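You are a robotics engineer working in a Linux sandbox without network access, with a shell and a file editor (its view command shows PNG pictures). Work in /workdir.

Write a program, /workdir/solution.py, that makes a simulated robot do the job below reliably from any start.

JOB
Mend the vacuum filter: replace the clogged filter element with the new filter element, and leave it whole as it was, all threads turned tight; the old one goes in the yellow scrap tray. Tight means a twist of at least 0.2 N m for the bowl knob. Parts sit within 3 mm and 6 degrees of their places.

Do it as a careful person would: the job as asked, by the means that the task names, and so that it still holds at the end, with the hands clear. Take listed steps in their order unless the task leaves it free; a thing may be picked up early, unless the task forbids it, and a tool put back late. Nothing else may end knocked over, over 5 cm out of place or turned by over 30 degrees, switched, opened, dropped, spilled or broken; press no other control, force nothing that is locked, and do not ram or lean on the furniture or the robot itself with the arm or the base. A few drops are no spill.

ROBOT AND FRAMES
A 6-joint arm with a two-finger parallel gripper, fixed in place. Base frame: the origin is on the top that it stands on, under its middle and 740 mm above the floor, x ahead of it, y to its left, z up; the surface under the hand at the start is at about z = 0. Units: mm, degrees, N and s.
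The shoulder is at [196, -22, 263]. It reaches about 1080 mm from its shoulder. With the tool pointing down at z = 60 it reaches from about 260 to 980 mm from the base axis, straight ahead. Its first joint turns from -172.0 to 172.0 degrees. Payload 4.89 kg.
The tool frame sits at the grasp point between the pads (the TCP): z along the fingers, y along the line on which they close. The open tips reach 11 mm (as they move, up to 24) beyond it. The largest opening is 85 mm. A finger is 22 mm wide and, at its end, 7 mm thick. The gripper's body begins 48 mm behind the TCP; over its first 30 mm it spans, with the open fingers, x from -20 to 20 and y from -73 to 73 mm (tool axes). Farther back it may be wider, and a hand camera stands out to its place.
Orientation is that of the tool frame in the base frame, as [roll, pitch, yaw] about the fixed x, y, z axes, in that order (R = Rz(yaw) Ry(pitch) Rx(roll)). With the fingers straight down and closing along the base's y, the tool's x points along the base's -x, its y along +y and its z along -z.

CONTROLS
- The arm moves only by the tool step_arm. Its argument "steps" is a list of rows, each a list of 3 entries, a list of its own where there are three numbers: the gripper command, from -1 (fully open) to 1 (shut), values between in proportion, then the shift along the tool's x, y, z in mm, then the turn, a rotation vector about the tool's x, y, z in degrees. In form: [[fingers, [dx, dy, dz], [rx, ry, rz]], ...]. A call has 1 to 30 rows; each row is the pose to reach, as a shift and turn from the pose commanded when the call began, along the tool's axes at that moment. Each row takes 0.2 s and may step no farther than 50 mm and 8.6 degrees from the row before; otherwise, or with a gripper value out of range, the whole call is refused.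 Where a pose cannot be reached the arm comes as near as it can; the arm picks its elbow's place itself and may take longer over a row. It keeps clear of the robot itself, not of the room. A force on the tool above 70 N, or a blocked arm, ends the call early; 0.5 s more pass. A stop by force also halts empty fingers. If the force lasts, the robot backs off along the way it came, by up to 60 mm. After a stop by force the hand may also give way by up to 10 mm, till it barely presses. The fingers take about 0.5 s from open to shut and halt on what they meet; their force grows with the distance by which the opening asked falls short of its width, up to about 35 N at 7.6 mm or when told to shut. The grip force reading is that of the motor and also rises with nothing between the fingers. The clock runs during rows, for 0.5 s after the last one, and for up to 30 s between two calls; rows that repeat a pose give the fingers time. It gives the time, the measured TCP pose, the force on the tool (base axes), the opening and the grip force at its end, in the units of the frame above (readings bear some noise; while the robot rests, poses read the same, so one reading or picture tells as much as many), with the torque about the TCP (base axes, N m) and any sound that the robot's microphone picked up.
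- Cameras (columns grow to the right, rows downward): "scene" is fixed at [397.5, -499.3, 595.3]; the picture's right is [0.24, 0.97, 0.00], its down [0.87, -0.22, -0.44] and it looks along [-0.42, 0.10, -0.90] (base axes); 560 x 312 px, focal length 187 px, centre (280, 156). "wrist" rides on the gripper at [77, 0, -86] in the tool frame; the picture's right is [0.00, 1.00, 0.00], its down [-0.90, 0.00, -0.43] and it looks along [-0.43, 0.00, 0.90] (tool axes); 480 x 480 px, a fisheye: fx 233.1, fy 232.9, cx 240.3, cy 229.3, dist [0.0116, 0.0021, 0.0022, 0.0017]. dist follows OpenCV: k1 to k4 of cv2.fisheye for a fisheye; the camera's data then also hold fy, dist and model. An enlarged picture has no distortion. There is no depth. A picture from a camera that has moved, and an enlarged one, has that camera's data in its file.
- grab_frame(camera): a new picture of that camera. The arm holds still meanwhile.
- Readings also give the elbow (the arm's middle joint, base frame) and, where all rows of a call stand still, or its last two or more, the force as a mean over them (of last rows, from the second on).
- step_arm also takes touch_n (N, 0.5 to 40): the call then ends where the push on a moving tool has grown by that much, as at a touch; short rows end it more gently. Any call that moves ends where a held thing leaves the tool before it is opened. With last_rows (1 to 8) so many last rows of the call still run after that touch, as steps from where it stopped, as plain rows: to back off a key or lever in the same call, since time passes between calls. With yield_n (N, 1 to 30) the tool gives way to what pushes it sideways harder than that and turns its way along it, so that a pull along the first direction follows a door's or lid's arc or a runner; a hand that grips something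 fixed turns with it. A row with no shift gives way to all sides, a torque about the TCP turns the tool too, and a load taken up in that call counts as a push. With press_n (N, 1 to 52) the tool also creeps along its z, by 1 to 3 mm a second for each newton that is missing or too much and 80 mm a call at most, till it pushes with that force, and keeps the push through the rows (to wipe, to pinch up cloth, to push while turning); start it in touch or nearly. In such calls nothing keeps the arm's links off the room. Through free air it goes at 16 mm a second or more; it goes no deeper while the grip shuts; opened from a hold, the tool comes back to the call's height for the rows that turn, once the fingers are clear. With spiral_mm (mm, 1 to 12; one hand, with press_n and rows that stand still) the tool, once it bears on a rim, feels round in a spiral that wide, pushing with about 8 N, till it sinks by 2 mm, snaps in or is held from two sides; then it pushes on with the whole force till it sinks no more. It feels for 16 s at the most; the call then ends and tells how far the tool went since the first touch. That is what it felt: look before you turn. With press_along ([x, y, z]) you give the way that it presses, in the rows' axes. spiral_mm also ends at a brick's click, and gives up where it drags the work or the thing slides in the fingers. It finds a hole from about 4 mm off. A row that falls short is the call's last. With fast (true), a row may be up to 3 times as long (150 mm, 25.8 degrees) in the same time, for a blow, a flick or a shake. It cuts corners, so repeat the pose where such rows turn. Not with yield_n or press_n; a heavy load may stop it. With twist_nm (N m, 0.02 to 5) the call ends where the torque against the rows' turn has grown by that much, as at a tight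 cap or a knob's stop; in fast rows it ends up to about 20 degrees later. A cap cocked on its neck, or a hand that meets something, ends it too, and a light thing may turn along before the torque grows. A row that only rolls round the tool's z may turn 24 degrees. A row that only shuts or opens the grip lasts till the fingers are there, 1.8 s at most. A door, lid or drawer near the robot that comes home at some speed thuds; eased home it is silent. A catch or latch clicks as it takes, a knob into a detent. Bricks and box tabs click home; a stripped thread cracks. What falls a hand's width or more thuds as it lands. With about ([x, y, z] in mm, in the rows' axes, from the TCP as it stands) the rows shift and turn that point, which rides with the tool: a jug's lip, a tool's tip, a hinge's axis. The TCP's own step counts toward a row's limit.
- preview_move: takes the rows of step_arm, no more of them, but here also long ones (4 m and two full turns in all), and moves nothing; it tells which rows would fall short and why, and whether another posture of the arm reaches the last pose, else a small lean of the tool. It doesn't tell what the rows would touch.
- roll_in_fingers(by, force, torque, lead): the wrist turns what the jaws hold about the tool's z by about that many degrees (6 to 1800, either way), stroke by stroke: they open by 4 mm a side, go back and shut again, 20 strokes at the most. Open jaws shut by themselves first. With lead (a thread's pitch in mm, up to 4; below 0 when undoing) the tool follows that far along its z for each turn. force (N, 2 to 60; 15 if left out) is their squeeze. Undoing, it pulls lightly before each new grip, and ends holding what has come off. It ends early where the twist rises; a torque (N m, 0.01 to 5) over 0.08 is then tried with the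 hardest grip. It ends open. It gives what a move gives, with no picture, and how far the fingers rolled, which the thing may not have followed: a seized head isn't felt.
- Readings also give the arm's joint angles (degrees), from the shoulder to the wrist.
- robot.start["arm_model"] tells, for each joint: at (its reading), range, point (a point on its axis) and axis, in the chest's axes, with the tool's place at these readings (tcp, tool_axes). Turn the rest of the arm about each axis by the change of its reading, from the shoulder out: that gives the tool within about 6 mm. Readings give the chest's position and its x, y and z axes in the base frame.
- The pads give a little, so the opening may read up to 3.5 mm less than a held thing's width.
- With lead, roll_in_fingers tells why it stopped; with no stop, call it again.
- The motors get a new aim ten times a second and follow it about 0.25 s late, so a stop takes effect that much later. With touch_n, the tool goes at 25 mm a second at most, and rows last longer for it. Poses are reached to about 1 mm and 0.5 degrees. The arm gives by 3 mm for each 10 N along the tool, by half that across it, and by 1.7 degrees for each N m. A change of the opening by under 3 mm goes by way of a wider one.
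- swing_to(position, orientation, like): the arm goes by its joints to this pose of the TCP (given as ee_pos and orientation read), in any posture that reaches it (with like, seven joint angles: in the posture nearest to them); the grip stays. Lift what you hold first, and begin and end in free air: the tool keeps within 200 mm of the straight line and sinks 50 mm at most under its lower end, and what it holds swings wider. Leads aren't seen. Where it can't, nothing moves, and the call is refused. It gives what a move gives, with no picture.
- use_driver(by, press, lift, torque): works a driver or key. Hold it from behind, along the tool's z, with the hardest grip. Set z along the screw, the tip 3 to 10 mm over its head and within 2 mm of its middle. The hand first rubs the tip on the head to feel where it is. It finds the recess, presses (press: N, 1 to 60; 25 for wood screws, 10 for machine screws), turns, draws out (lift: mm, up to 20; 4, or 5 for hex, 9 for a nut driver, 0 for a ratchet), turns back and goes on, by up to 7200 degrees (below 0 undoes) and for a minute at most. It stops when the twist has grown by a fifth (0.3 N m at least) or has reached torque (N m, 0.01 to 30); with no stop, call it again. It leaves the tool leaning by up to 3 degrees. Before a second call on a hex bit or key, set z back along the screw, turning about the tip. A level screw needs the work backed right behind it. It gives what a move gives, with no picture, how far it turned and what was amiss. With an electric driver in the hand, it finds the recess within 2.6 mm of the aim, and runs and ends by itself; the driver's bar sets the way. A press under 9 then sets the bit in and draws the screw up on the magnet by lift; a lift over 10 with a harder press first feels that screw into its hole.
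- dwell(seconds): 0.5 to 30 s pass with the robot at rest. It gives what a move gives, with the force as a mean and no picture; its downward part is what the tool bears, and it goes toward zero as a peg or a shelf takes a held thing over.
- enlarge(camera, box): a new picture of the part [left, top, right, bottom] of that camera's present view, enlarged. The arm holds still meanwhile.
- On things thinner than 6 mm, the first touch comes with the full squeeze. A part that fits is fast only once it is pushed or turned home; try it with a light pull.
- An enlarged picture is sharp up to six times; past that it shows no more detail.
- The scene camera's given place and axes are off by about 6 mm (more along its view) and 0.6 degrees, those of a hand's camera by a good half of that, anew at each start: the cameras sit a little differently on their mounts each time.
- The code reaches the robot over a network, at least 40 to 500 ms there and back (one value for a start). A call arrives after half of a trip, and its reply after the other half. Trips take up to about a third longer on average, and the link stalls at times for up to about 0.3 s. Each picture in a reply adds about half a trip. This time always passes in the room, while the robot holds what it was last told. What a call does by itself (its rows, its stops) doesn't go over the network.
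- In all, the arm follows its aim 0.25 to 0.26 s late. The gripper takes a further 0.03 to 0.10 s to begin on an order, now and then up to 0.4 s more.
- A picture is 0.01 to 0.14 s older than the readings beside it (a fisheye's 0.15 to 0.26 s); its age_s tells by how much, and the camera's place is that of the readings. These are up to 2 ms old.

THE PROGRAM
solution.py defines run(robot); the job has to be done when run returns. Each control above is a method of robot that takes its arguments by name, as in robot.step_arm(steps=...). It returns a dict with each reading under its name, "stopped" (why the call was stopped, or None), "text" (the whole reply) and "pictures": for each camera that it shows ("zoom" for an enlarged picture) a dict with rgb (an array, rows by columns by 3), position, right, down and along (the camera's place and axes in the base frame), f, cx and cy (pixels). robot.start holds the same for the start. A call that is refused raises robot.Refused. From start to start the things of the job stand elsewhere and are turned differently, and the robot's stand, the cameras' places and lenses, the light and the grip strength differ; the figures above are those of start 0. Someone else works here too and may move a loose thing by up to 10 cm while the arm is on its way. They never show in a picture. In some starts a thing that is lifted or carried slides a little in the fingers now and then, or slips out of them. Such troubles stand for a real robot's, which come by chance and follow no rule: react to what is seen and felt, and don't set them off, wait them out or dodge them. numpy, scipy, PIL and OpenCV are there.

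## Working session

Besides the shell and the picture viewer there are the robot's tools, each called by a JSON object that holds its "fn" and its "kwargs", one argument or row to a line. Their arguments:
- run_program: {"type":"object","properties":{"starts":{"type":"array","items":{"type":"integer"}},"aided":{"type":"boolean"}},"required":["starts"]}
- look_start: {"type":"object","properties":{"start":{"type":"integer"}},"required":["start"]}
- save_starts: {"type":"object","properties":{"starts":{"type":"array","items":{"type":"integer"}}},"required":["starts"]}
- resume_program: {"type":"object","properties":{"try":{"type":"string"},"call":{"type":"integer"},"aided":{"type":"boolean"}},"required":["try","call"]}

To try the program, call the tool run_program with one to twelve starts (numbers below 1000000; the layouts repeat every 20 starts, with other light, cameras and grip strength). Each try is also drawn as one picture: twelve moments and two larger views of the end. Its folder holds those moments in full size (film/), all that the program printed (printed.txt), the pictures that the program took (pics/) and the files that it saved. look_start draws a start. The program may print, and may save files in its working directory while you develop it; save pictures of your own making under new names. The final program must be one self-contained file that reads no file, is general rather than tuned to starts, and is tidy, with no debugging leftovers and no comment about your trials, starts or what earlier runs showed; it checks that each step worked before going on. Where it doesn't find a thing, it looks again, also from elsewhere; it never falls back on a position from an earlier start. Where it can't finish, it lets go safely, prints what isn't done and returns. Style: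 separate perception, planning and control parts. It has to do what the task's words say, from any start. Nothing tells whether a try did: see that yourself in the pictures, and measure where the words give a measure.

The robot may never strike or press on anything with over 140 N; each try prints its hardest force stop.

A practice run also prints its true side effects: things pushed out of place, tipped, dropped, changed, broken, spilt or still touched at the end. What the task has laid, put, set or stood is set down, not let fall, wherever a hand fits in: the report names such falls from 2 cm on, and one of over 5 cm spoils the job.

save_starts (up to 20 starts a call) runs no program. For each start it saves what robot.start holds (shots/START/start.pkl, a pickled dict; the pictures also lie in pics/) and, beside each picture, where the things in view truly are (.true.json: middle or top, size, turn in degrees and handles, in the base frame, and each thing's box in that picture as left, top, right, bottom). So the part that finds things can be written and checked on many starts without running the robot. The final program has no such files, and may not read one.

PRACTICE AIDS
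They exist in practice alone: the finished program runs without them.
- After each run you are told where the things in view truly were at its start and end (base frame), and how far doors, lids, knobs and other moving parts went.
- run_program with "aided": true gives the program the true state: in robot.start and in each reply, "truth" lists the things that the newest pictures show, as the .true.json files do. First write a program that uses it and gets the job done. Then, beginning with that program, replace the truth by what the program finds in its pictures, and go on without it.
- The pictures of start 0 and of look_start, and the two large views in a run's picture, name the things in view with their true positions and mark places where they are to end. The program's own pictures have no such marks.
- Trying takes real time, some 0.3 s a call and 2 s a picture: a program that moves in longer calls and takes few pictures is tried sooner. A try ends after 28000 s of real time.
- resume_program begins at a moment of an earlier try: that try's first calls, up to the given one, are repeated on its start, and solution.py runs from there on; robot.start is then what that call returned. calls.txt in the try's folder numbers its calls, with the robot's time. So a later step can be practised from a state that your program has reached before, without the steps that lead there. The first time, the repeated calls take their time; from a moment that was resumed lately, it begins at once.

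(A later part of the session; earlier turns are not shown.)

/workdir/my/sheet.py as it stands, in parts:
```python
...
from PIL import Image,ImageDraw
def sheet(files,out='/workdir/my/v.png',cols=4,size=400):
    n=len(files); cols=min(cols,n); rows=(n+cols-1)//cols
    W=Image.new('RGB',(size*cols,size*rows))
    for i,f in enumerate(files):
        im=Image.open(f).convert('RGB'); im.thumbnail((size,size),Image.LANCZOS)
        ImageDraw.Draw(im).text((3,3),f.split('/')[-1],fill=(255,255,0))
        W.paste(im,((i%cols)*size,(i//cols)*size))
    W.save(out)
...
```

{"fn": "run_program", "kwargs": {
  "starts": [12,13,14,35,36,17,18,19],
  "aided": true
}}

```text
start 12: the program ran to its end; ended at 35 s after 21 calls; force stops 0; side effects: none; picture: runs/012_start12/film.png
truly, at the start (base frame, mm): filter head middle [111.0, -525.0, 72.0], turned -85.0 degrees; new filter element middle [218.0, -439.0, 28.0], turned -69.0 degrees; baffle plate middle [111.0, -525.0, 104.0], turned -85.0 degrees; filter bowl middle [111.0, -525.0, 78.0], turned -85.0 degrees; bowl knob middle [111.0, -525.0, 137.0], turned -85.0 degrees; clogged filter element middle [111.0, -525.0, 68.0], turned -85.0 degrees; yellow scrap tray top [147.0, -728.0, 4.0], turned -113.0 degrees; filter parts tray middle [166.0, -253.0, 10.0], turned -85.0 degrees; filter leaflet middle [428.0, -538.0, 133.0], turned -95.0 degrees
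truly, at the end (base frame, mm): filter head middle [111.0, -525.0, 72.0], turned -85.0 degrees; new filter element middle [218.0, -439.0, 28.0], turned -69.0 degrees; baffle plate middle [111.0, -525.0, 104.0], turned -85.0 degrees; filter bowl middle [111.0, -525.0, 78.0], turned -85.0 degrees; sealing ring middle [111.0, -525.0, 122.0], turned -85.0 degrees; bowl knob middle [111.0, -525.0, 137.0], turned -85.0 degrees; clogged filter element middle [111.0, -525.0, 68.0], turned -85.0 degrees; yellow scrap tray top [147.0, -728.0, 4.0], turned -113.0 degrees; filter leaflet middle [428.0, -538.0, 133.0], turned -95.0 degrees; filter parts tray middle [166.0, -253.0, 10.0], turned -85.0 degrees; scrap tray middle [147.0, -728.0, 18.0], turned -113.0 degrees

start 13: the program ran to its end; ended at 40 s after 21 calls; force stops 0; side effects: none; picture: runs/012_start13/film.png
truly, at the start (base frame, mm): filter head middle [360.0, -372.0, 72.0], turned -45.0 degrees; new filter element middle [460.0, -295.0, 28.0], turned 121.0 degrees; baffle plate middle [360.0, -372.0, 104.0], turned -45.0 degrees; filter bowl middle [360.0, -372.0, 78.0], turned -45.0 degrees; sealing ring middle [360.0, -372.0, 122.0], turned -45.0 degrees; bowl knob middle [360.0, -372.0, 137.0], turned -45.0 degrees; clogged filter element middle [360.0, -372.0, 68.0], turned -45.0 degrees; yellow scrap tray top [616.0, -447.0, 4.0], turned -82.0 degrees; filter leaflet middle [620.0, -46.0, 133.0], turned -45.0 degrees; filter parts tray middle [284.0, -70.0, 10.0], turned -49.0 degrees
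truly, at the end (base frame, mm): filter head middle [360.0, -372.0, 72.0], turned -45.0 degrees; new filter element middle [460.0, -295.0, 28.0], turned 121.0 degrees; baffle plate middle [360.0, -372.0, 104.0], turned -45.0 degrees; filter bowl middle [360.0, -372.0, 78.0], turned -45.0 degrees; sealing ring middle [360.0, -372.0, 122.0], turned -45.0 degrees; bowl knob middle [360.0, -372.0, 137.0], turned -45.0 degrees; clogged filter element middle [360.0, -372.0, 68.0], turned -45.0 degrees; yellow scrap tray top [616.0, -447.0, 4.0], turned -82.0 degrees; scrap tray middle [616.0, -447.0, 18.0], turned -82.0 degrees; filter leaflet middle [620.0, -46.0, 133.0], turned -45.0 degrees; filter parts tray middle [284.0, -70.0, 10.0], turned -49.0 degrees

start 14: the program ran to its end; ended at 29 s after 21 calls; force stops 0; side effects: none; picture: runs/012_start14/film.png
truly, at the start (base frame, mm): filter head middle [231.0, -496.0, 72.0], turned -85.0 degrees; new filter element middle [125.0, -286.0, 34.0], turned 135.0 degrees; baffle plate middle [231.0, -496.0, 104.0], turned -85.0 degrees; filter bowl middle [231.0, -496.0, 78.0], turned -85.0 degrees; bowl knob middle [231.0, -496.0, 137.0], turned -85.0 degrees; yellow scrap tray top [205.0, -689.0, 4.0], turned -96.0 degrees; scrap tray middle [205.0, -689.0, 18.0], turned -96.0 degrees; filter parts tray middle [203.0, -274.0, 10.0], turned -97.0 degrees; filter leaflet middle [511.0, -638.0, 133.0], turned -93.0 degrees
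truly, at the end (base frame, mm): filter head middle [231.0, -496.0, 72.0], turned -85.0 degrees; new filter element middle [125.0, -286.0, 34.0], turned 135.0 degrees; baffle plate middle [231.0, -496.0, 104.0], turned -85.0 degrees; filter bowl middle [231.0, -496.0, 78.0], turned -85.0 degrees; sealing ring middle [231.0, -496.0, 122.0], turned -85.0 degrees; bowl knob middle [231.0, -496.0, 137.0], turned -85.0 degrees; clogged filter element middle [231.0, -496.0, 68.0], turned -85.0 degrees; yellow scrap tray top [205.0, -689.0, 4.0], turned -96.0 degrees; filter parts tray middle [203.0, -274.0, 10.0], turned -97.0 degrees; scrap tray middle [205.0, -689.0, 18.0], turned -96.0 degrees

start 35: the program ran to its end; ended at 31 s after 21 calls; force stops 0; side effects: none; picture: runs/012_start35/film.png
truly, at the start (base frame, mm): filter head middle [163.0, -521.0, 72.0], turned -122.0 degrees; new filter element middle [229.0, -244.0, 34.0], turned 32.0 degrees; baffle plate middle [163.0, -521.0, 104.0], turned -122.0 degrees; filter bowl middle [163.0, -521.0, 78.0], turned -122.0 degrees; bowl knob middle [163.0, -521.0, 137.0], turned -122.0 degrees; yellow scrap tray top [227.0, -721.0, 4.0], turned -78.0 degrees
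truly, at the end (base frame, mm): filter head middle [163.0, -521.0, 72.0], turned -122.0 degrees; new filter element middle [229.0, -244.0, 34.0], turned 32.0 degrees; baffle plate middle [163.0, -521.0, 104.0], turned -122.0 degrees; filter bowl middle [163.0, -521.0, 78.0], turned -122.0 degrees; sealing ring middle [163.0, -521.0, 122.0], turned -122.0 degrees; bowl knob middle [163.0, -521.0, 137.0], turned -122.0 degrees; clogged filter element middle [163.0, -521.0, 68.0], turned -122.0 degrees; yellow scrap tray top [227.0, -721.0, 4.0], turned -78.0 degrees; filter parts tray middle [252.0, -227.0, 10.0], turned -75.0 degrees; filter leaflet middle [517.0, -499.0, 133.0], turned -90.0 degrees

start 36: the program ran to its end; ended at 29 s after 21 calls; force stops 0; side effects: none; picture: runs/012_start36/film.png
truly, at the start (base frame, mm): filter head middle [214.0, 594.0, 72.0], turned 30.0 degrees; new filter element middle [222.0, 349.0, 28.0], turned -46.0 degrees; baffle plate middle [214.0, 594.0, 104.0], turned 30.0 degrees; filter bowl middle [214.0, 594.0, 78.0], turned 30.0 degrees; sealing ring middle [214.0, 594.0, 122.0], turned 30.0 degrees; bowl knob middle [214.0, 594.0, 137.0], turned 30.0 degrees; clogged filter element middle [214.0, 594.0, 68.0], turned 30.0 degrees; yellow scrap tray top [338.0, 459.0, 4.0], turned -38.0 degrees; filter parts tray middle [31.0, 309.0, 10.0], turned 57.0 degrees; filter leaflet middle [26.0, 702.0, 133.0], turned 51.0 degrees
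truly, at the end (base frame, mm): filter head middle [214.0, 594.0, 72.0], turned 30.0 degrees; new filter element middle [222.0, 349.0, 28.0], turned -46.0 degrees; baffle plate middle [214.0, 594.0, 104.0], turned 30.0 degrees; filter bowl middle [214.0, 594.0, 78.0], turned 30.0 degrees; sealing ring middle [214.0, 594.0, 122.0], turned 30.0 degrees; bowl knob middle [214.0, 594.0, 137.0], turned 30.0 degrees; clogged filter element middle [214.0, 594.0, 68.0], turned 30.0 degrees; yellow scrap tray top [338.0, 459.0, 4.0], turned -38.0 degrees; scrap tray middle [338.0, 459.0, 18.0], turned -38.0 degrees; filter parts tray middle [31.0, 309.0, 10.0], turned 57.0 degrees; filter leaflet middle [26.0, 702.0, 133.0], turned 51.0 degrees

start 17: the program ran to its end; ended at 33 s after 21 calls; force stops 0; side effects: none; picture: runs/012_start17/film.png
truly, at the start (base frame, mm): filter head middle [153.0, -503.0, 72.0], turned -122.0 degrees; new filter element middle [338.0, -511.0, 28.0], turned -52.0 degrees; baffle plate middle [153.0, -503.0, 104.0], turned -122.0 degrees; filter bowl middle [153.0, -503.0, 78.0], turned -122.0 degrees; bowl knob middle [153.0, -503.0, 137.0], turned -122.0 degrees; clogged filter element middle [153.0, -503.0, 68.0], turned -122.0 degrees; yellow scrap tray top [183.0, -712.0, 4.0], turned -63.0 degrees; filter leaflet middle [499.0, -531.0, 133.0], turned -89.0 degrees; filter parts tray middle [246.0, -252.0, 10.0], turned -101.0 degrees
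truly, at the end (base frame, mm): filter head middle [153.0, -503.0, 72.0], turned -122.0 degrees; new filter element middle [338.0, -511.0, 28.0], turned -52.0 degrees; baffle plate middle [153.0, -503.0, 104.0], turned -122.0 degrees; filter bowl middle [153.0, -503.0, 78.0], turned -122.0 degrees; sealing ring middle [153.0, -503.0, 122.0], turned -122.0 degrees; bowl knob middle [153.0, -503.0, 137.0], turned -122.0 degrees; clogged filter element middle [153.0, -503.0, 68.0], turned -122.0 degrees; yellow scrap tray top [183.0, -712.0, 4.0], turned -63.0 degrees; filter leaflet middle [499.0, -531.0, 133.0], turned -89.0 degrees; scrap tray middle [183.0, -712.0, 18.0], turned -63.0 degrees; filter parts tray middle [246.0, -252.0, 10.0], turned -101.0 degrees

start 18: the program ran to its end; ended at 32 s after 21 calls; force stops 0; side effects: none; picture: runs/012_start18/film.png
truly, at the start (base frame, mm): filter head middle [428.0, -149.0, 72.0], turned 163.0 degrees; new filter element middle [494.0, -312.0, 28.0], turned 30.0 degrees; baffle plate middle [428.0, -149.0, 104.0], turned 163.0 degrees; filter bowl middle [428.0, -149.0, 78.0], turned 163.0 degrees; sealing ring middle [428.0, -149.0, 122.0], turned 163.0 degrees; bowl knob middle [428.0, -149.0, 137.0], turned 163.0 degrees; clogged filter element middle [428.0, -149.0, 68.0], turned 163.0 degrees; yellow scrap tray top [195.0, -287.0, 4.0], turned -153.0 degrees
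truly, at the end (base frame, mm): filter head middle [428.0, -149.0, 72.0], turned 163.0 degrees; new filter element middle [494.0, -312.0, 28.0], turned 30.0 degrees; baffle plate middle [428.0, -149.0, 104.0], turned 163.0 degrees; filter bowl middle [428.0, -149.0, 78.0], turned 163.0 degrees; sealing ring middle [428.0, -149.0, 122.0], turned 163.0 degrees; bowl knob middle [428.0, -149.0, 137.0], turned 163.0 degrees; clogged filter element middle [428.0, -149.0, 68.0], turned 163.0 degrees; yellow scrap tray top [195.0, -287.0, 4.0], turned -153.0 degrees; filter leaflet middle [418.0, -548.0, 133.0], turned 175.0 degrees; filter parts tray middle [711.0, -249.0, 10.0], turned 148.0 degrees; scrap tray middle [195.0, -287.0, 18.0], turned -153.0 degrees

start 19: the program ran to its end; ended at 48 s after 26 calls; force stops 0; side effects: none; picture: runs/012_start19/film.png
truly, at the start (base frame, mm): filter head middle [149.0, -531.0, 72.0], turned -85.0 degrees; new filter element middle [199.0, -407.0, 28.0], turned -10.0 degrees; baffle plate middle [149.0, -531.0, 104.0], turned -85.0 degrees; filter bowl middle [149.0, -531.0, 78.0], turned -85.0 degrees; sealing ring middle [149.0, -531.0, 122.0], turned -85.0 degrees; bowl knob middle [149.0, -531.0, 137.0], turned -85.0 degrees; clogged filter element middle [149.0, -531.0, 68.0], turned -85.0 degrees; yellow scrap tray top [146.0, -741.0, 4.0], turned -115.0 degrees
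truly, at the end (base frame, mm): filter head middle [149.0, -531.0, 72.0], turned -85.0 degrees; new filter element middle [199.0, -407.0, 28.0], turned -10.0 degrees; baffle plate middle [149.0, -531.0, 104.0], turned -85.0 degrees; filter bowl middle [149.0, -531.0, 78.0], turned -85.0 degrees; sealing ring middle [149.0, -531.0, 122.0], turned -85.0 degrees; bowl knob middle [149.0, -531.0, 137.0], turned -85.0 degrees; clogged filter element middle [149.0, -531.0, 68.0], turned -85.0 degrees; yellow scrap tray top [146.0, -741.0, 4.0], turned -115.0 degrees; filter leaflet middle [468.0, -474.0, 133.0], turned -90.0 degrees; filter parts tray middle [224.0, -254.0, 10.0], turned -90.0 degrees; scrap tray middle [146.0, -741.0, 18.0], turned -115.0 degrees
```

```bash
cd /workdir; cat > my/ds.py <<'EOF'
import glob,pickle,re,numpy as np,cv2
def load(pattern):
    out=[]
    for f in sorted(glob.glob('/workdir/runs/'+pattern),key=lambda f:(f.split('/')[3][:3],int(re.search(r'start(\d+)',f).group(1)),f)):
        d=pickle.load(open(f,'rb')); d['file']=f; d['start']=int(re.search(r'start(\d+)',f).group(1)); out.append(d)
    return out
def tile(ims,cols,size=None,out='/workdir/my/v.png',labels=None):
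    if size: ims=[cv2.resize(i,(size,int(size*i.shape[0]/i.shape[1])),interpolation=cv2.INTER_AREA) for i in ims]
    h=max(i.shape[0] for i in ims);w=max(i.shape[1] for i in ims)
    W=np.zeros((h*((len(ims)+cols-1)//cols),w*cols,3),np.uint8)
    for k,i in enumerate(ims):
        i=np.ascontiguousarray(i)
        if labels: cv2.putText(i,str(labels[k]),(3,13),0,.45,(255,255,0),1)
        W[(k//cols)*h:(k//cols)*h+i.shape[0],(k%cols)*w:(k%cols)*w+i.shape[1]]=i
    cv2.imwrite(out,W[...,::-1])
EOF
python - <<'EOF'
import sys; sys.path.insert(0,'my')
from ds import *
D=load('01[12]_*/d*survey0.pkl')
tile([d['pic']['rgb'][:380] for d in D],5,340,labels=[d['start'] for d in D])
EOF
```

```text
(no output)
```

View /workdir/my/v.png

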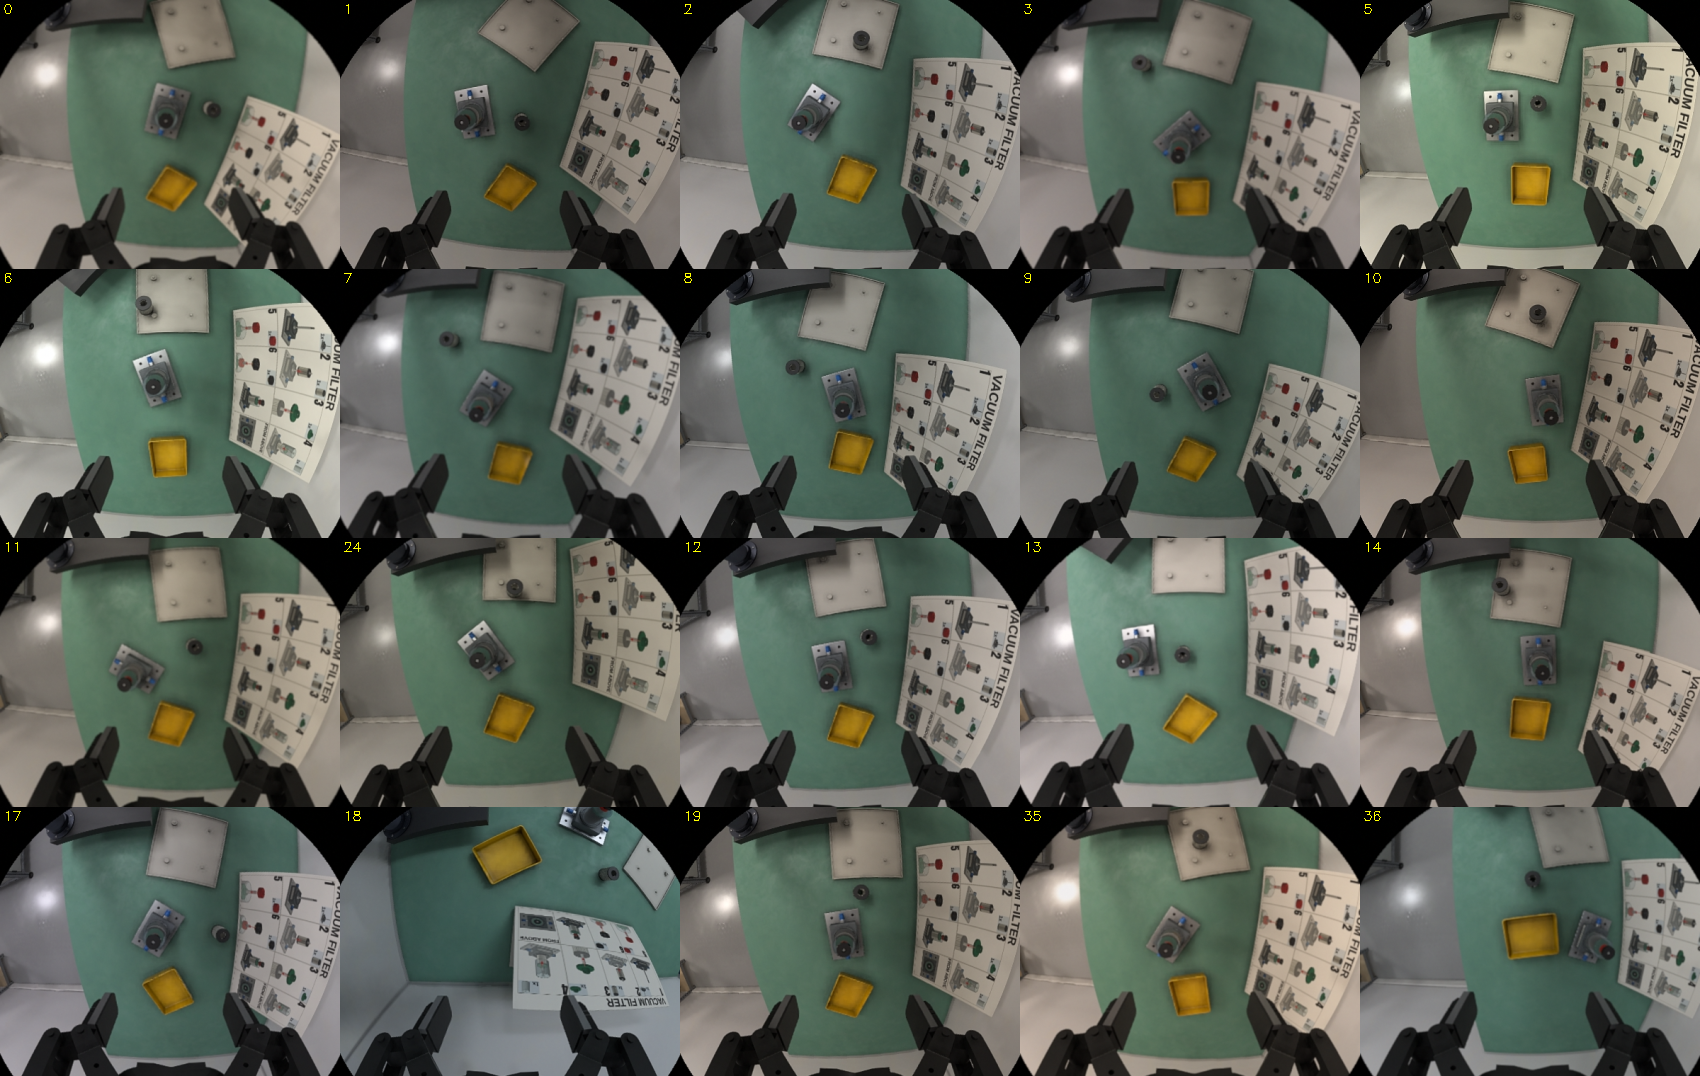

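```bash
cd /workdir && ls && ls src my && cat src/a_head.py src/b_geom.py src/e_arm.py
```

```text
my
pics
runs
shots
solution.py
src
start0
my:
collect.py
dev.py
ds.py
lib0.py
ortho.py
scenes_a.png
scenes_b.png
sheet.py
t.py
v.png
wr_a.png
wr_b.png

src:
a_head.py
b_geom.py
e_arm.py
"""Replace the clogged element of the vacuum filter.

The filter is a stack on a threaded rod: element, baffle, bowl, sealing ring, knob.
The stack is taken off and parked on the bench, the old element is set in the scrap
tray, and the stack is rebuilt on the new element and tightened.

Lengths are in mm and angles in degrees, in the base frame unless stated otherwise.
"""
import re
from dataclasses import dataclass, field

import cv2
import numpy as np
from scipy import ndimage, optimize
from scipy.spatial.transform import Rotation


# ======================================================================================
# Geometry
# ======================================================================================

UP = np.array([0.0, 0.0, 1.0])


def heading(angle):
    """Horizontal unit vector at the given angle."""
    return np.array([np.cos(np.radians(angle)), np.sin(np.radians(angle))])


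def bearing(vector):
    return float(np.degrees(np.arctan2(vector[1], vector[0])))


def wrap(angle):
    return (angle + 180.0) % 360.0 - 180.0


def at(xy, z):
    return np.array([xy[0], xy[1], z], float)


def distance(a, b):
    """Horizontal distance between two points."""
    return float(np.hypot(a[0] - b[0], a[1] - b[1]))


def turn(rotvec):
    return Rotation.from_rotvec(rotvec, degrees=True).as_matrix()


def rotvec_of(matrix):
    return Rotation.from_matrix(matrix).as_rotvec(degrees=True)


def tool_down(yaw, lean=0.0):
    """Tool axes: fingers down, camera side towards yaw, wrist leaning to that side."""
    c, s = heading(yaw)
    return np.array([[c, s, 0.0], [s, -c, 0.0], [0.0, 0.0, -1.0]]) @ turn([0.0, -lean, 0.0])


def yaw_and_lean(axes):
    yaw = bearing(axes[:, 1]) + 90.0
    return yaw, float(np.degrees(np.arctan2(-axes[:2, 2] @ heading(yaw), -axes[2, 2])))


def tip_reach(gap):
    """How far the fingertips reach beyond the TCP; they swing forward on a linkage."""
    return 11.0 + 0.92 * (np.sqrt(57.15 ** 2 - (gap / 2.0 - 4.9) ** 2) - 43.04)


# ======================================================================================
# Control: the arm
# ======================================================================================

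class Trouble(Exception):
    """A step did not work out."""


class Dropped(Trouble):
    """The fingers no longer hold the part."""


class Kinematics:
    """Joint geometry, from the arm model that the robot reports."""

    def __init__(self, start):
        self.model = start["arm_model"]
        self.chest = np.array(start["chest position"], float)
        points = np.array(self.model["point"], float)
        self.pivot = points[0, :2] + self.chest[:2]
        self.side = abs((points[6] - points[0]) @ np.array(self.model["axis"][1], float))

    def forward(self, joints):
        position = np.array(self.model["tcp"], float)
        axes = np.array(self.model["tool_axes"], float).T
        for i in reversed(range(len(joints))):
            step = turn(np.array(self.model["axis"][i]) * (joints[i] - self.model["at"][i]))
            position = step @ (position - self.model["point"][i]) + self.model["point"][i]
            axes = step @ axes
        return position + self.chest, turn(rotvec_of(axes))

    def polar(self, xy):
        """First joint's angle and forward reach that put an upright tool over xy."""
        dx, dy = xy[0] - self.pivot[0], xy[1] - self.pivot[1]
        reach = np.sqrt(np.maximum(dx ** 2 + dy ** 2 - self.side ** 2, 1.0))
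        return np.degrees(np.arctan2(dy, dx) - np.arctan2(self.side, reach)), reach

    def cartesian(self, swivel, reach):
        return self.pivot + reach * heading(swivel) + self.side * heading(swivel + 90.0)

    def roll(self, xy, yaw):
        """Last joint's angle for a tool over xy with its camera towards yaw."""
        return float(wrap(self.polar(xy)[0] + 180.0 - yaw))

    def yaw(self, xy, roll=0.0):
        return float(self.polar(xy)[0] + 180.0 - roll)


class Arm:
    """Moves in base coordinates, on top of the robot's tool-relative rows."""

    MAX_ROWS = 30
    MAX_GAP = 85.0

    def __init__(self, robot):
        self.robot = robot
        self.kin = Kinematics(robot.start)
        self.state = robot.start
        self.aim, self.aim_axes = self.position, self.axes
        self.fingers = -1.0
        self.holding = False

    @property
    def position(self):
        return np.array(self.state["ee_pos"], float)

    @property
    def axes(self):
        return Rotation.from_euler("xyz", self.state["orientation"], degrees=True).as_matrix()

    @property
    def gap(self):
        return float(self.state["finger_gap"])

    @property
    def joints(self):
        return np.array(self.state["joint angles"], float)

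    @property
    def force(self):
        return np.array(self.state.get("mean force", self.state["force"]), float)

    @property
    def stopped(self):
        """True if the last call ended before its last row was done."""
        return bool(self.state["stopped"]) or "stopped in row" in self.state["text"]

    def call(self, name, **arguments):
        self.state = getattr(self.robot, name)(**arguments)
        return self.state

    def adopt_measured_pose(self):
        self.aim, self.aim_axes = self.position, self.axes

    def rows(self, poses):
        return [[self.fingers, (self.aim_axes.T @ (position - self.aim)).tolist(),
                 rotvec_of(self.aim_axes.T @ axes).tolist()] for position, axes in poses]

    def follow(self, poses, **options):
        """Run through the poses. True if the last one was reached without a stop."""
        for first in range(0, len(poses), self.MAX_ROWS):
            chunk = poses[first:first + self.MAX_ROWS]
            origin = self.aim
            self.call("step_arm", steps=self.rows(chunk), **options)
            self.aim, self.aim_axes = chunk[-1]
            if self.stopped:
                self._resume_from(origin)
                return False
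            if np.linalg.norm(self.force) < 2.5:
                if np.linalg.norm(self.position - self.aim) > 8.0:
                    self.adopt_measured_pose()
                    return False
                self._blend_in_reading()
        return True

    def _resume_from(self, origin):
        """Work out where the commanded pose was left by a stop."""
        if "on the row's line" not in self.state["text"]:
            self.adopt_measured_pose()
            return
        line = self.aim - origin
        share = (self.position - origin) @ line / max(line @ line, 1e-9)
        self.aim = origin + share * line
        if (np.linalg.norm(self.aim - self.position) > 4.0
                or np.linalg.norm(rotvec_of(self.aim_axes.T @ self.axes)) > 1.5):
            self.adopt_measured_pose()

    def _blend_in_reading(self):
        """The commanded pose is not reported; keep its estimate tied to the readings."""
        self.aim = self.aim + 0.35 * (self.position - self.aim)
        self.aim_axes = self.aim_axes @ turn(0.35 * rotvec_of(self.aim_axes.T @ self.axes))

    def line_poses(self, position, axes=None, step=30.0):
        axes = self.aim_axes if axes is None else axes
        shift, spin = position - self.aim, rotvec_of(self.aim_axes.T @ axes)
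        count = int(max(1, np.ceil(np.linalg.norm(shift) / step), np.ceil(np.linalg.norm(spin) / 8.0)))
        return [(self.aim + shift * i / count, self.aim_axes @ turn(spin * i / count))
                for i in range(1, count + 1)]

    def line(self, position, axes=None, step=30.0, **options):
        return self.follow(self.line_poses(position, axes, step), **options)

    def arc_poses(self, position, yaw, lean=0.0, step=40.0):
        """A path round the base that keeps the last joint away from its stops."""
        old_yaw, old_lean = yaw_and_lean(self.aim_axes)
        ends = np.array([[*self.kin.polar(p), p[2], self.kin.roll(p, y), tilt]
                         for p, y, tilt in ((self.aim, old_yaw, old_lean), (position, yaw, lean))])
        change = np.abs(ends[1] - ends[0])
        length = np.linalg.norm([np.radians(change[0]) * (ends[:, 1].max() + 50.0), change[1], change[2]])
        spin = abs((ends[1] - ends[0]) @ [1, 0, 0, -1, 0])
        count = int(max(1, np.ceil(length / step), np.ceil(np.hypot(spin, change[4]) / 7.5)))
        poses = []
        for swivel, reach, z, roll, tilt in np.linspace(ends[0], ends[1], count + 1)[1:]:
            poses.append((at(self.kin.cartesian(swivel, reach), z), tool_down(swivel + 180.0 - roll, tilt)))
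        poses[-1] = (np.array(position, float), tool_down(yaw, lean))
        return poses

    def arc(self, position, yaw, lean=0.0, step=40.0):
        return self.follow(self.arc_poses(position, yaw, lean, step))

    def can_reach(self, poses):
        """Ask the robot whether it could run through the poses from where it is."""
        picks = np.unique(np.linspace(0, len(poses) - 1, self.MAX_ROWS).round().astype(int))
        try:
            reply = self.robot.preview_move(steps=self.rows([poses[i] for i in picks]))
        except self.robot.Refused:
            return False
        return "fall short" not in reply["text"]

    def set_gap(self, gap):
        """Choose the opening that the next rows will ask for."""
        self.fingers = float(np.clip(1.0 - 2.0 * gap / self.MAX_GAP, -1.0, 1.0))

    def grip(self, gap):
        self.set_gap(gap)
        self.call("step_arm", steps=[[self.fingers, [0.0, 0.0, 0.0], [0.0, 0.0, 0.0]]])

    def unfold(self):
        """From a backward-folded posture, swing clear of the mast and over the top."""
        if self.joints[1] > -60.0:
            return
        swivel, shoulder, _, elbow = self.joints[:4]
        clear = min(swivel, 20.0)
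        route = [((swivel + clear) / 2.0, shoulder + 4.0, elbow), (clear, -80.0, 82.0),
                 (clear, -48.0, 82.0), (clear - 10.0, -20.0, 100.0), (clear - 45.0, -12.0, 105.0)]
        for swivel, shoulder, elbow in route:
            joints = [swivel, shoulder, 0.0, elbow, shoulder + elbow, 90.0, max(swivel, 0.0)]
            position, axes = self.kin.forward(joints)
            angles = Rotation.from_matrix(axes).as_euler("xyz", degrees=True)
            try:
                self.call("swing_to", position=position.tolist(), orientation=angles.tolist(),
                          like=[float(j) for j in joints])
            except self.robot.Refused:
                continue
        self.adopt_measured_pose()
        if self.joints[1] < -60.0:
            raise Trouble("the arm could not be unfolded")
```

```bash
cd /workdir && cat my/dev.py my/ds.py my/collect.py my/lib0.py my/ortho.py; ls runs
```

```text
import pickle as _pk
def log(*a):
    with open('log.txt','a') as f: print(*a,file=f)
class Spy:
    """development only: logs calls, keeps labelled pictures"""
    def __init__(s, robot, verbose=True):
        s._r=robot; s.start=robot.start; s.Refused=robot.Refused; s.n=0; s.T={}; s.last=robot.start; s.tag=''; s.verbose=verbose
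        s._truth(robot.start)
    def _truth(s,o):
        s.now={t['name']:t for t in (o.get('truth') or [])}
        s.T.update(s.now)
    def __getattr__(s,name):
        def f(**k):
            o=getattr(s._r,name)(**k); s.n+=1
            s._truth(o)
            if 'ee_pos' in o:
                s.last=o
                skip=('time','ee_pos','orientation','force','ft_torque','finger_gap','grip_force','joint','chest','elbow','mean force')
                ex=' | '.join(l for l in o['text'].split('\n') if not l.startswith(skip))
                ex=ex.replace("the force on the tool changed by as much as was asked; the commanded pose now lies on the row's line, as far along as the tool got",'TOUCH')
                kk={a:b for a,b in k.items() if a not in('steps','position','orientation','like')}
                if s.verbose: log(f"  #{s.n} {o['time']} {name if name!='step_arm' else len(k['steps'])} {kk or ''} p{o['ee_pos']} o{o['orientation']} F{o.get('mean force',o['force'])} Tz{o['ft_torque'][2]} gap{o['finger_gap']} j7 {o['joint angles'][6]} {ex}")
            for c,p in o.get('pictures',{}).items():
                _pk.dump(dict(pic=p,cam=c,truth=dict(s.T),now=list(s.now),tag=s.tag,pos=s.last['ee_pos'],ori=s.last['orientation'],gap=s.last['finger_gap']),open(f'd{s.n:03d}_{s.tag}.pkl','wb'))
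            return o
        return f
import glob,pickle,re,numpy as np,cv2
def load(pattern):
    out=[]
    for f in sorted(glob.glob('/workdir/runs/'+pattern),key=lambda f:(f.split('/')[3][:3],int(re.search(r'start(\d+)',f).group(1)),f)):
        d=pickle.load(open(f,'rb')); d['file']=f; d['start']=int(re.search(r'start(\d+)',f).group(1)); out.append(d)
    return out
def tile(ims,cols,size=None,out='/workdir/my/v.png',labels=None):
    if size: ims=[cv2.resize(i,(size,int(size*i.shape[0]/i.shape[1])),interpolation=cv2.INTER_AREA) for i in ims]
    h=max(i.shape[0] for i in ims);w=max(i.shape[1] for i in ims)
    W=np.zeros((h*((len(ims)+cols-1)//cols),w*cols,3),np.uint8)
    for k,i in enumerate(ims):
        i=np.ascontiguousarray(i)
        if labels: cv2.putText(i,str(labels[k]),(3,13),0,.45,(255,255,0),1)
        W[(k//cols)*h:(k//cols)*h+i.shape[0],(k%cols)*w:(k%cols)*w+i.shape[1]]=i
    cv2.imwrite(out,W[...,::-1])
import sys
def _proj(pic,P):
    P=np.atleast_2d(np.array(P,float))-pic['position']
    x,y,z=P@pic['right'],P@pic['down'],P@pic['along']
    r=np.hypot(x,y)+1e-9; t=np.arctan2(r,z); k=pic['dist']
    td=t*(1+k[0]*t**2+k[1]*t**4+k[2]*t**6+k[3]*t**8)
    return np.stack([pic['cx']+pic['f']*td*x/r,pic['cy']+pic['fy']*td*y/r],1)[0]
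def run(robot):
    r=Spy(robot); a=Arm(r); w0=robot.start['pictures']['wrist']; R0=a.axes; p0=a.position
    def zoom(P,rad,tag):
        w=dict(w0); Q=a.axes@R0.T
        w['position']=a.position+Q@(w0['position']-p0)
        for k in('right','down','along'): w[k]=Q@w0[k]
        u,v=_proj(w,P); h=max(40,233*np.arctan(rad/np.linalg.norm(np.array(P)-w['position'])))
        r.tag=tag; r.enlarge(camera='wrist',box=[int(u-h),int(v-h),int(u+h),int(v+h)])
    a.unfold()
    tray=np.array(r.T['yellow scrap tray']['top'][:2]); sw,re_=a.kin.polar(tray)
    sw=max(sw,-100)
    for i,(ds,rr,roll) in enumerate([(0,480,0),(18,420,0)]):
        xy=a.kin.cartesian(sw+ds,rr); a.arc(at(xy,400),a.kin.yaw(xy,roll)); r.tag=f'survey{i}'; r.grab_frame(camera='wrist')
    f=np.array(r.T['filter head']['centre'][:2])
    for i,roll in enumerate((70,-70)):
        a.arc(at(f,400),a.kin.yaw(f,roll)); r.tag=f'survey{i+2}'; r.grab_frame(camera='wrist')
    for i,(roll,z) in enumerate([(-130,260),(-130,185),(-10,185),(110,185),(110,260)]):
        a.arc(at(f,z),a.kin.yaw(f,roll)); zoom(at(f,146),30,f'cal{i}')
    e=np.array(r.T['new filter element']['centre'][:2])
    for roll in (0,-60,60,-110,110):
        yaw=a.kin.yaw(e,roll); xy=e-50*heading(yaw)
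        P=a.arc_poses(at(xy,220),yaw)
        if a.can_reach(P):
            a.follow(P); zoom(at(e,56),60,'elem'); break
    else: print('no view of element')
import numpy as np, json, pickle
from scipy.spatial.transform import Rotation as Rot
from PIL import Image

def rmat(o): return Rot.from_euler('xyz', o, degrees=True).as_matrix()
def down(yaw):
    """tool pointing down, its x axis at heading yaw"""
    c,s=np.cos(np.radians(yaw)),np.sin(np.radians(yaw))
    return np.array([[c,s,0],[s,-c,0],[0,0,-1.]])
class Arm:
    def __init__(s,robot):
        s.r=robot; s.last=robot.start; s.g=-1; s.n=0
    @property
    def p(s): return np.array(s.last['ee_pos'],float)
    @property
    def R(s): return rmat(s.last['orientation'])
    def call(s,name,show=True,**k):
        o=getattr(s.r,name)(**k)
        if 'ee_pos' in o: s.last=o
        if show:
            kk={a:b for a,b in k.items() if a!='steps'}
            t=[l for l in o['text'].split('\n') if not l.startswith(('chest','elbow','pictures'))]
            print('>>',name,kk,'|',' | '.join(t))
        return o
    def move(s,p,R=None,g=None,step=40,rstep=8,hold=0,show=False,**k):
        if g is not None: s.g=g
        p=np.array(p,float)
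        for it in range(6):
            p0,R0=s.p,s.R
            Rt=R0 if R is None else R
            d=R0.T@(p-p0); rv=Rot.from_matrix(R0.T@Rt).as_rotvec(degrees=True)
            n=int(max(1,np.ceil(np.linalg.norm(d)/step),np.ceil(np.linalg.norm(rv)/rstep)))
            m=min(n,30-hold)
            rows=[[s.g,(d*i/n).tolist(),(rv*i/n).tolist()] for i in range(1,m+1)]
            rows+=[rows[-1]]*hold
            o=s.call('step_arm',show=show,steps=rows,**k)
            if m==n or o['stopped']: break
        return o
    def grip(s,g,n=1,show=True):
        s.g=g
        return s.call('step_arm',show=show,steps=[[g,[0,0,0],[0,0,0]]]*n)
def project(pic,P):
    P=np.atleast_2d(np.array(P,float))-pic['position']
    x,y,z=P@pic['right'],P@pic['down'],P@pic['along']
    if pic.get('model')=='fisheye':
        r=np.hypot(x,y)+1e-9; t=np.arctan2(r,z); k=pic['dist']
        td=t*(1+k[0]*t**2+k[1]*t**4+k[2]*t**6+k[3]*t**8)
        return np.stack([pic['cx']+pic['f']*td*x/r,pic['cy']+pic['fy']*td*y/r],1)
    return np.stack([pic['cx']+pic['f']*x/z,pic['cy']+pic['f']*y/z],1)
def zoom(a,P,half,name=None):
    w=a.last['pictures'].get('wrist') if 'pictures' in a.last else None
    if w is None: w=a.r.grab_frame(camera='wrist')['pictures']['wrist']
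    u,v=project(w,P)[0]
    o=a.r.enlarge(camera='wrist',box=[int(u-half),int(v-half),int(u+half),int(v+half)])
    z=o['pictures']['zoom']
    if name: Image.fromarray(z['rgb']).save(name+'.png')
    return z
def look_pose(target,campos):
    """tool pose whose camera at campos looks at target"""
    target=np.array(target,float);campos=np.array(campos,float)
    al=(target-campos);al/=np.linalg.norm(al)
    ri=np.cross([0,0,1.],al); ri/=np.linalg.norm(ri)
    dn=np.cross(al,ri)
    C=np.array([[0,1,0],[-.9033,0,-.4291],[-.4291,0,.9033]]).T
    R=np.stack([ri,dn,al],1)@C.T
    R=Rot.from_matrix(R).as_matrix()
    return campos-R@np.array([77,0,-86.]),R
def brief(o):
    return ' '.join(str(o.get(k)) for k in ('time','ee_pos','orientation','force','ft_torque','finger_gap','grip_force','stopped'))
def settle(a,p,R,n=3,tol=.3,show=False):
    for i in range(n):
        o=a.move(p,R,hold=1)
        if show: print('  settle',np.round(a.p-p,2),np.round(Rot.from_matrix(a.R@R.T).as_rotvec(degrees=True),2))
        if np.linalg.norm(a.p-p)<tol: break
def gcmd(w): return float(np.clip(1-2*w/85,-1,1))
def truth(a,names=None):
    o=a.r.grab_frame(camera='wrist')
    T={t['name']:t for t in o['truth']}
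    print('   truth',{n:(t['centre'],t['yaw'],t['tilt']) for n,t in T.items() if 'centre' in t and (names is None or any(x in n for x in names))})
    return T
def tipz(w):
    return 11+(np.sqrt(57.15**2-(37.6-(85-w)/2)**2)-43.04)*13/14.1
class Arm2(Arm):
    def __init__(s,robot):
        super().__init__(robot); s.cp,s.cR=s.p,s.R
    def sync(s): s.cp,s.cR=s.p,s.R
    def move(s,p,R=None,g=None,step=40,rstep=8,hold=0,show=False,**k):
        if g is not None: s.g=g
        p=np.array(p,float); Rt=s.cR if R is None else R
        for it in range(6):
            p0,R0=s.cp,s.cR
            d=R0.T@(p-p0); rv=Rot.from_matrix(R0.T@Rt).as_rotvec(degrees=True)
            n=int(max(1,np.ceil(np.linalg.norm(d)/step),np.ceil(np.linalg.norm(rv)/rstep)))
            m=min(n,30-hold)
            rows=[[s.g,(d*i/n).tolist(),(rv*i/n).tolist()] for i in range(1,m+1)]
            rows+=[rows[-1]]*hold
            o=s.call('step_arm',show=False,steps=rows,**k)
            s.cp=p0+R0@d*m/n; s.cR=R0@Rot.from_rotvec(rv*m/n,degrees=True).as_matrix()
            if show: print('  move',p,k,'->',brief(o),extra(o))
            if o['stopped'] or 'stopped in' in o['text'] or 'press_n' in k:
                u=p-p0; u/=max(np.linalg.norm(u),1e-6)
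                if np.linalg.norm(d)<1e-3: s.cp=s.p
                else: s.cp=p0+u*((s.p-p0)@u)
                break
            if m==n: break
        return o
def extra(o):
    skip=('time','ee_pos','orientation','force','ft_torque','finger_gap','grip_force','joint','chest','elbow','mean force')
    return ' | '.join(l for l in o['text'].split('\n') if not l.startswith(skip))
import sys,pickle,numpy as np,cv2
sys.path.insert(0,'/workdir/my')
from lib0 import project
def ortho(pic,z,x0,x1,y0,y1,res):
    xs=np.arange(x0,x1,res);ys=np.arange(y0,y1,res)
    X,Y=np.meshgrid(xs,ys,indexing='ij')
    P=np.stack([X,Y,np.full_like(X,z,dtype=float)],-1).reshape(-1,3)
    uv=project(pic,P).reshape(len(xs),len(ys),2).astype(np.float32)
    return cv2.remap(pic['rgb'],uv[...,0],uv[...,1],cv2.INTER_LINEAR)
if __name__=='__main__':
    out=[]
    for s in [2,6,14,17]:
        d=pickle.load(open(f'shots/{s}/start.pkl','rb'))
        im=ortho(d['pictures']['scene'],100,-300,300,-300,300,1.5).copy()
        for k in range(0,400,1):
            pass
        for v in range(-300,301,100):
            p=int((v+300)/1.5); cv2.line(im,(p,0),(p,399),(255,255,0),1); cv2.line(im,(0,p),(399,p),(255,255,0),1)
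        out.append(im)
    cv2.imwrite('my/v.png',np.hstack(out)[...,::-1])
002_start1
003_start0
004_start0
005_start0
006_start0
007_start0
007_start11
009_start0
009_start11
010_start0
011_start0
011_start1
011_start10
011_start11
011_start2
011_start24
011_start3
011_start5
011_start6
011_start7
011_start8
011_start9
012_start12
012_start13
012_start14
012_start17
012_start18
012_start19
012_start35
012_start36
```

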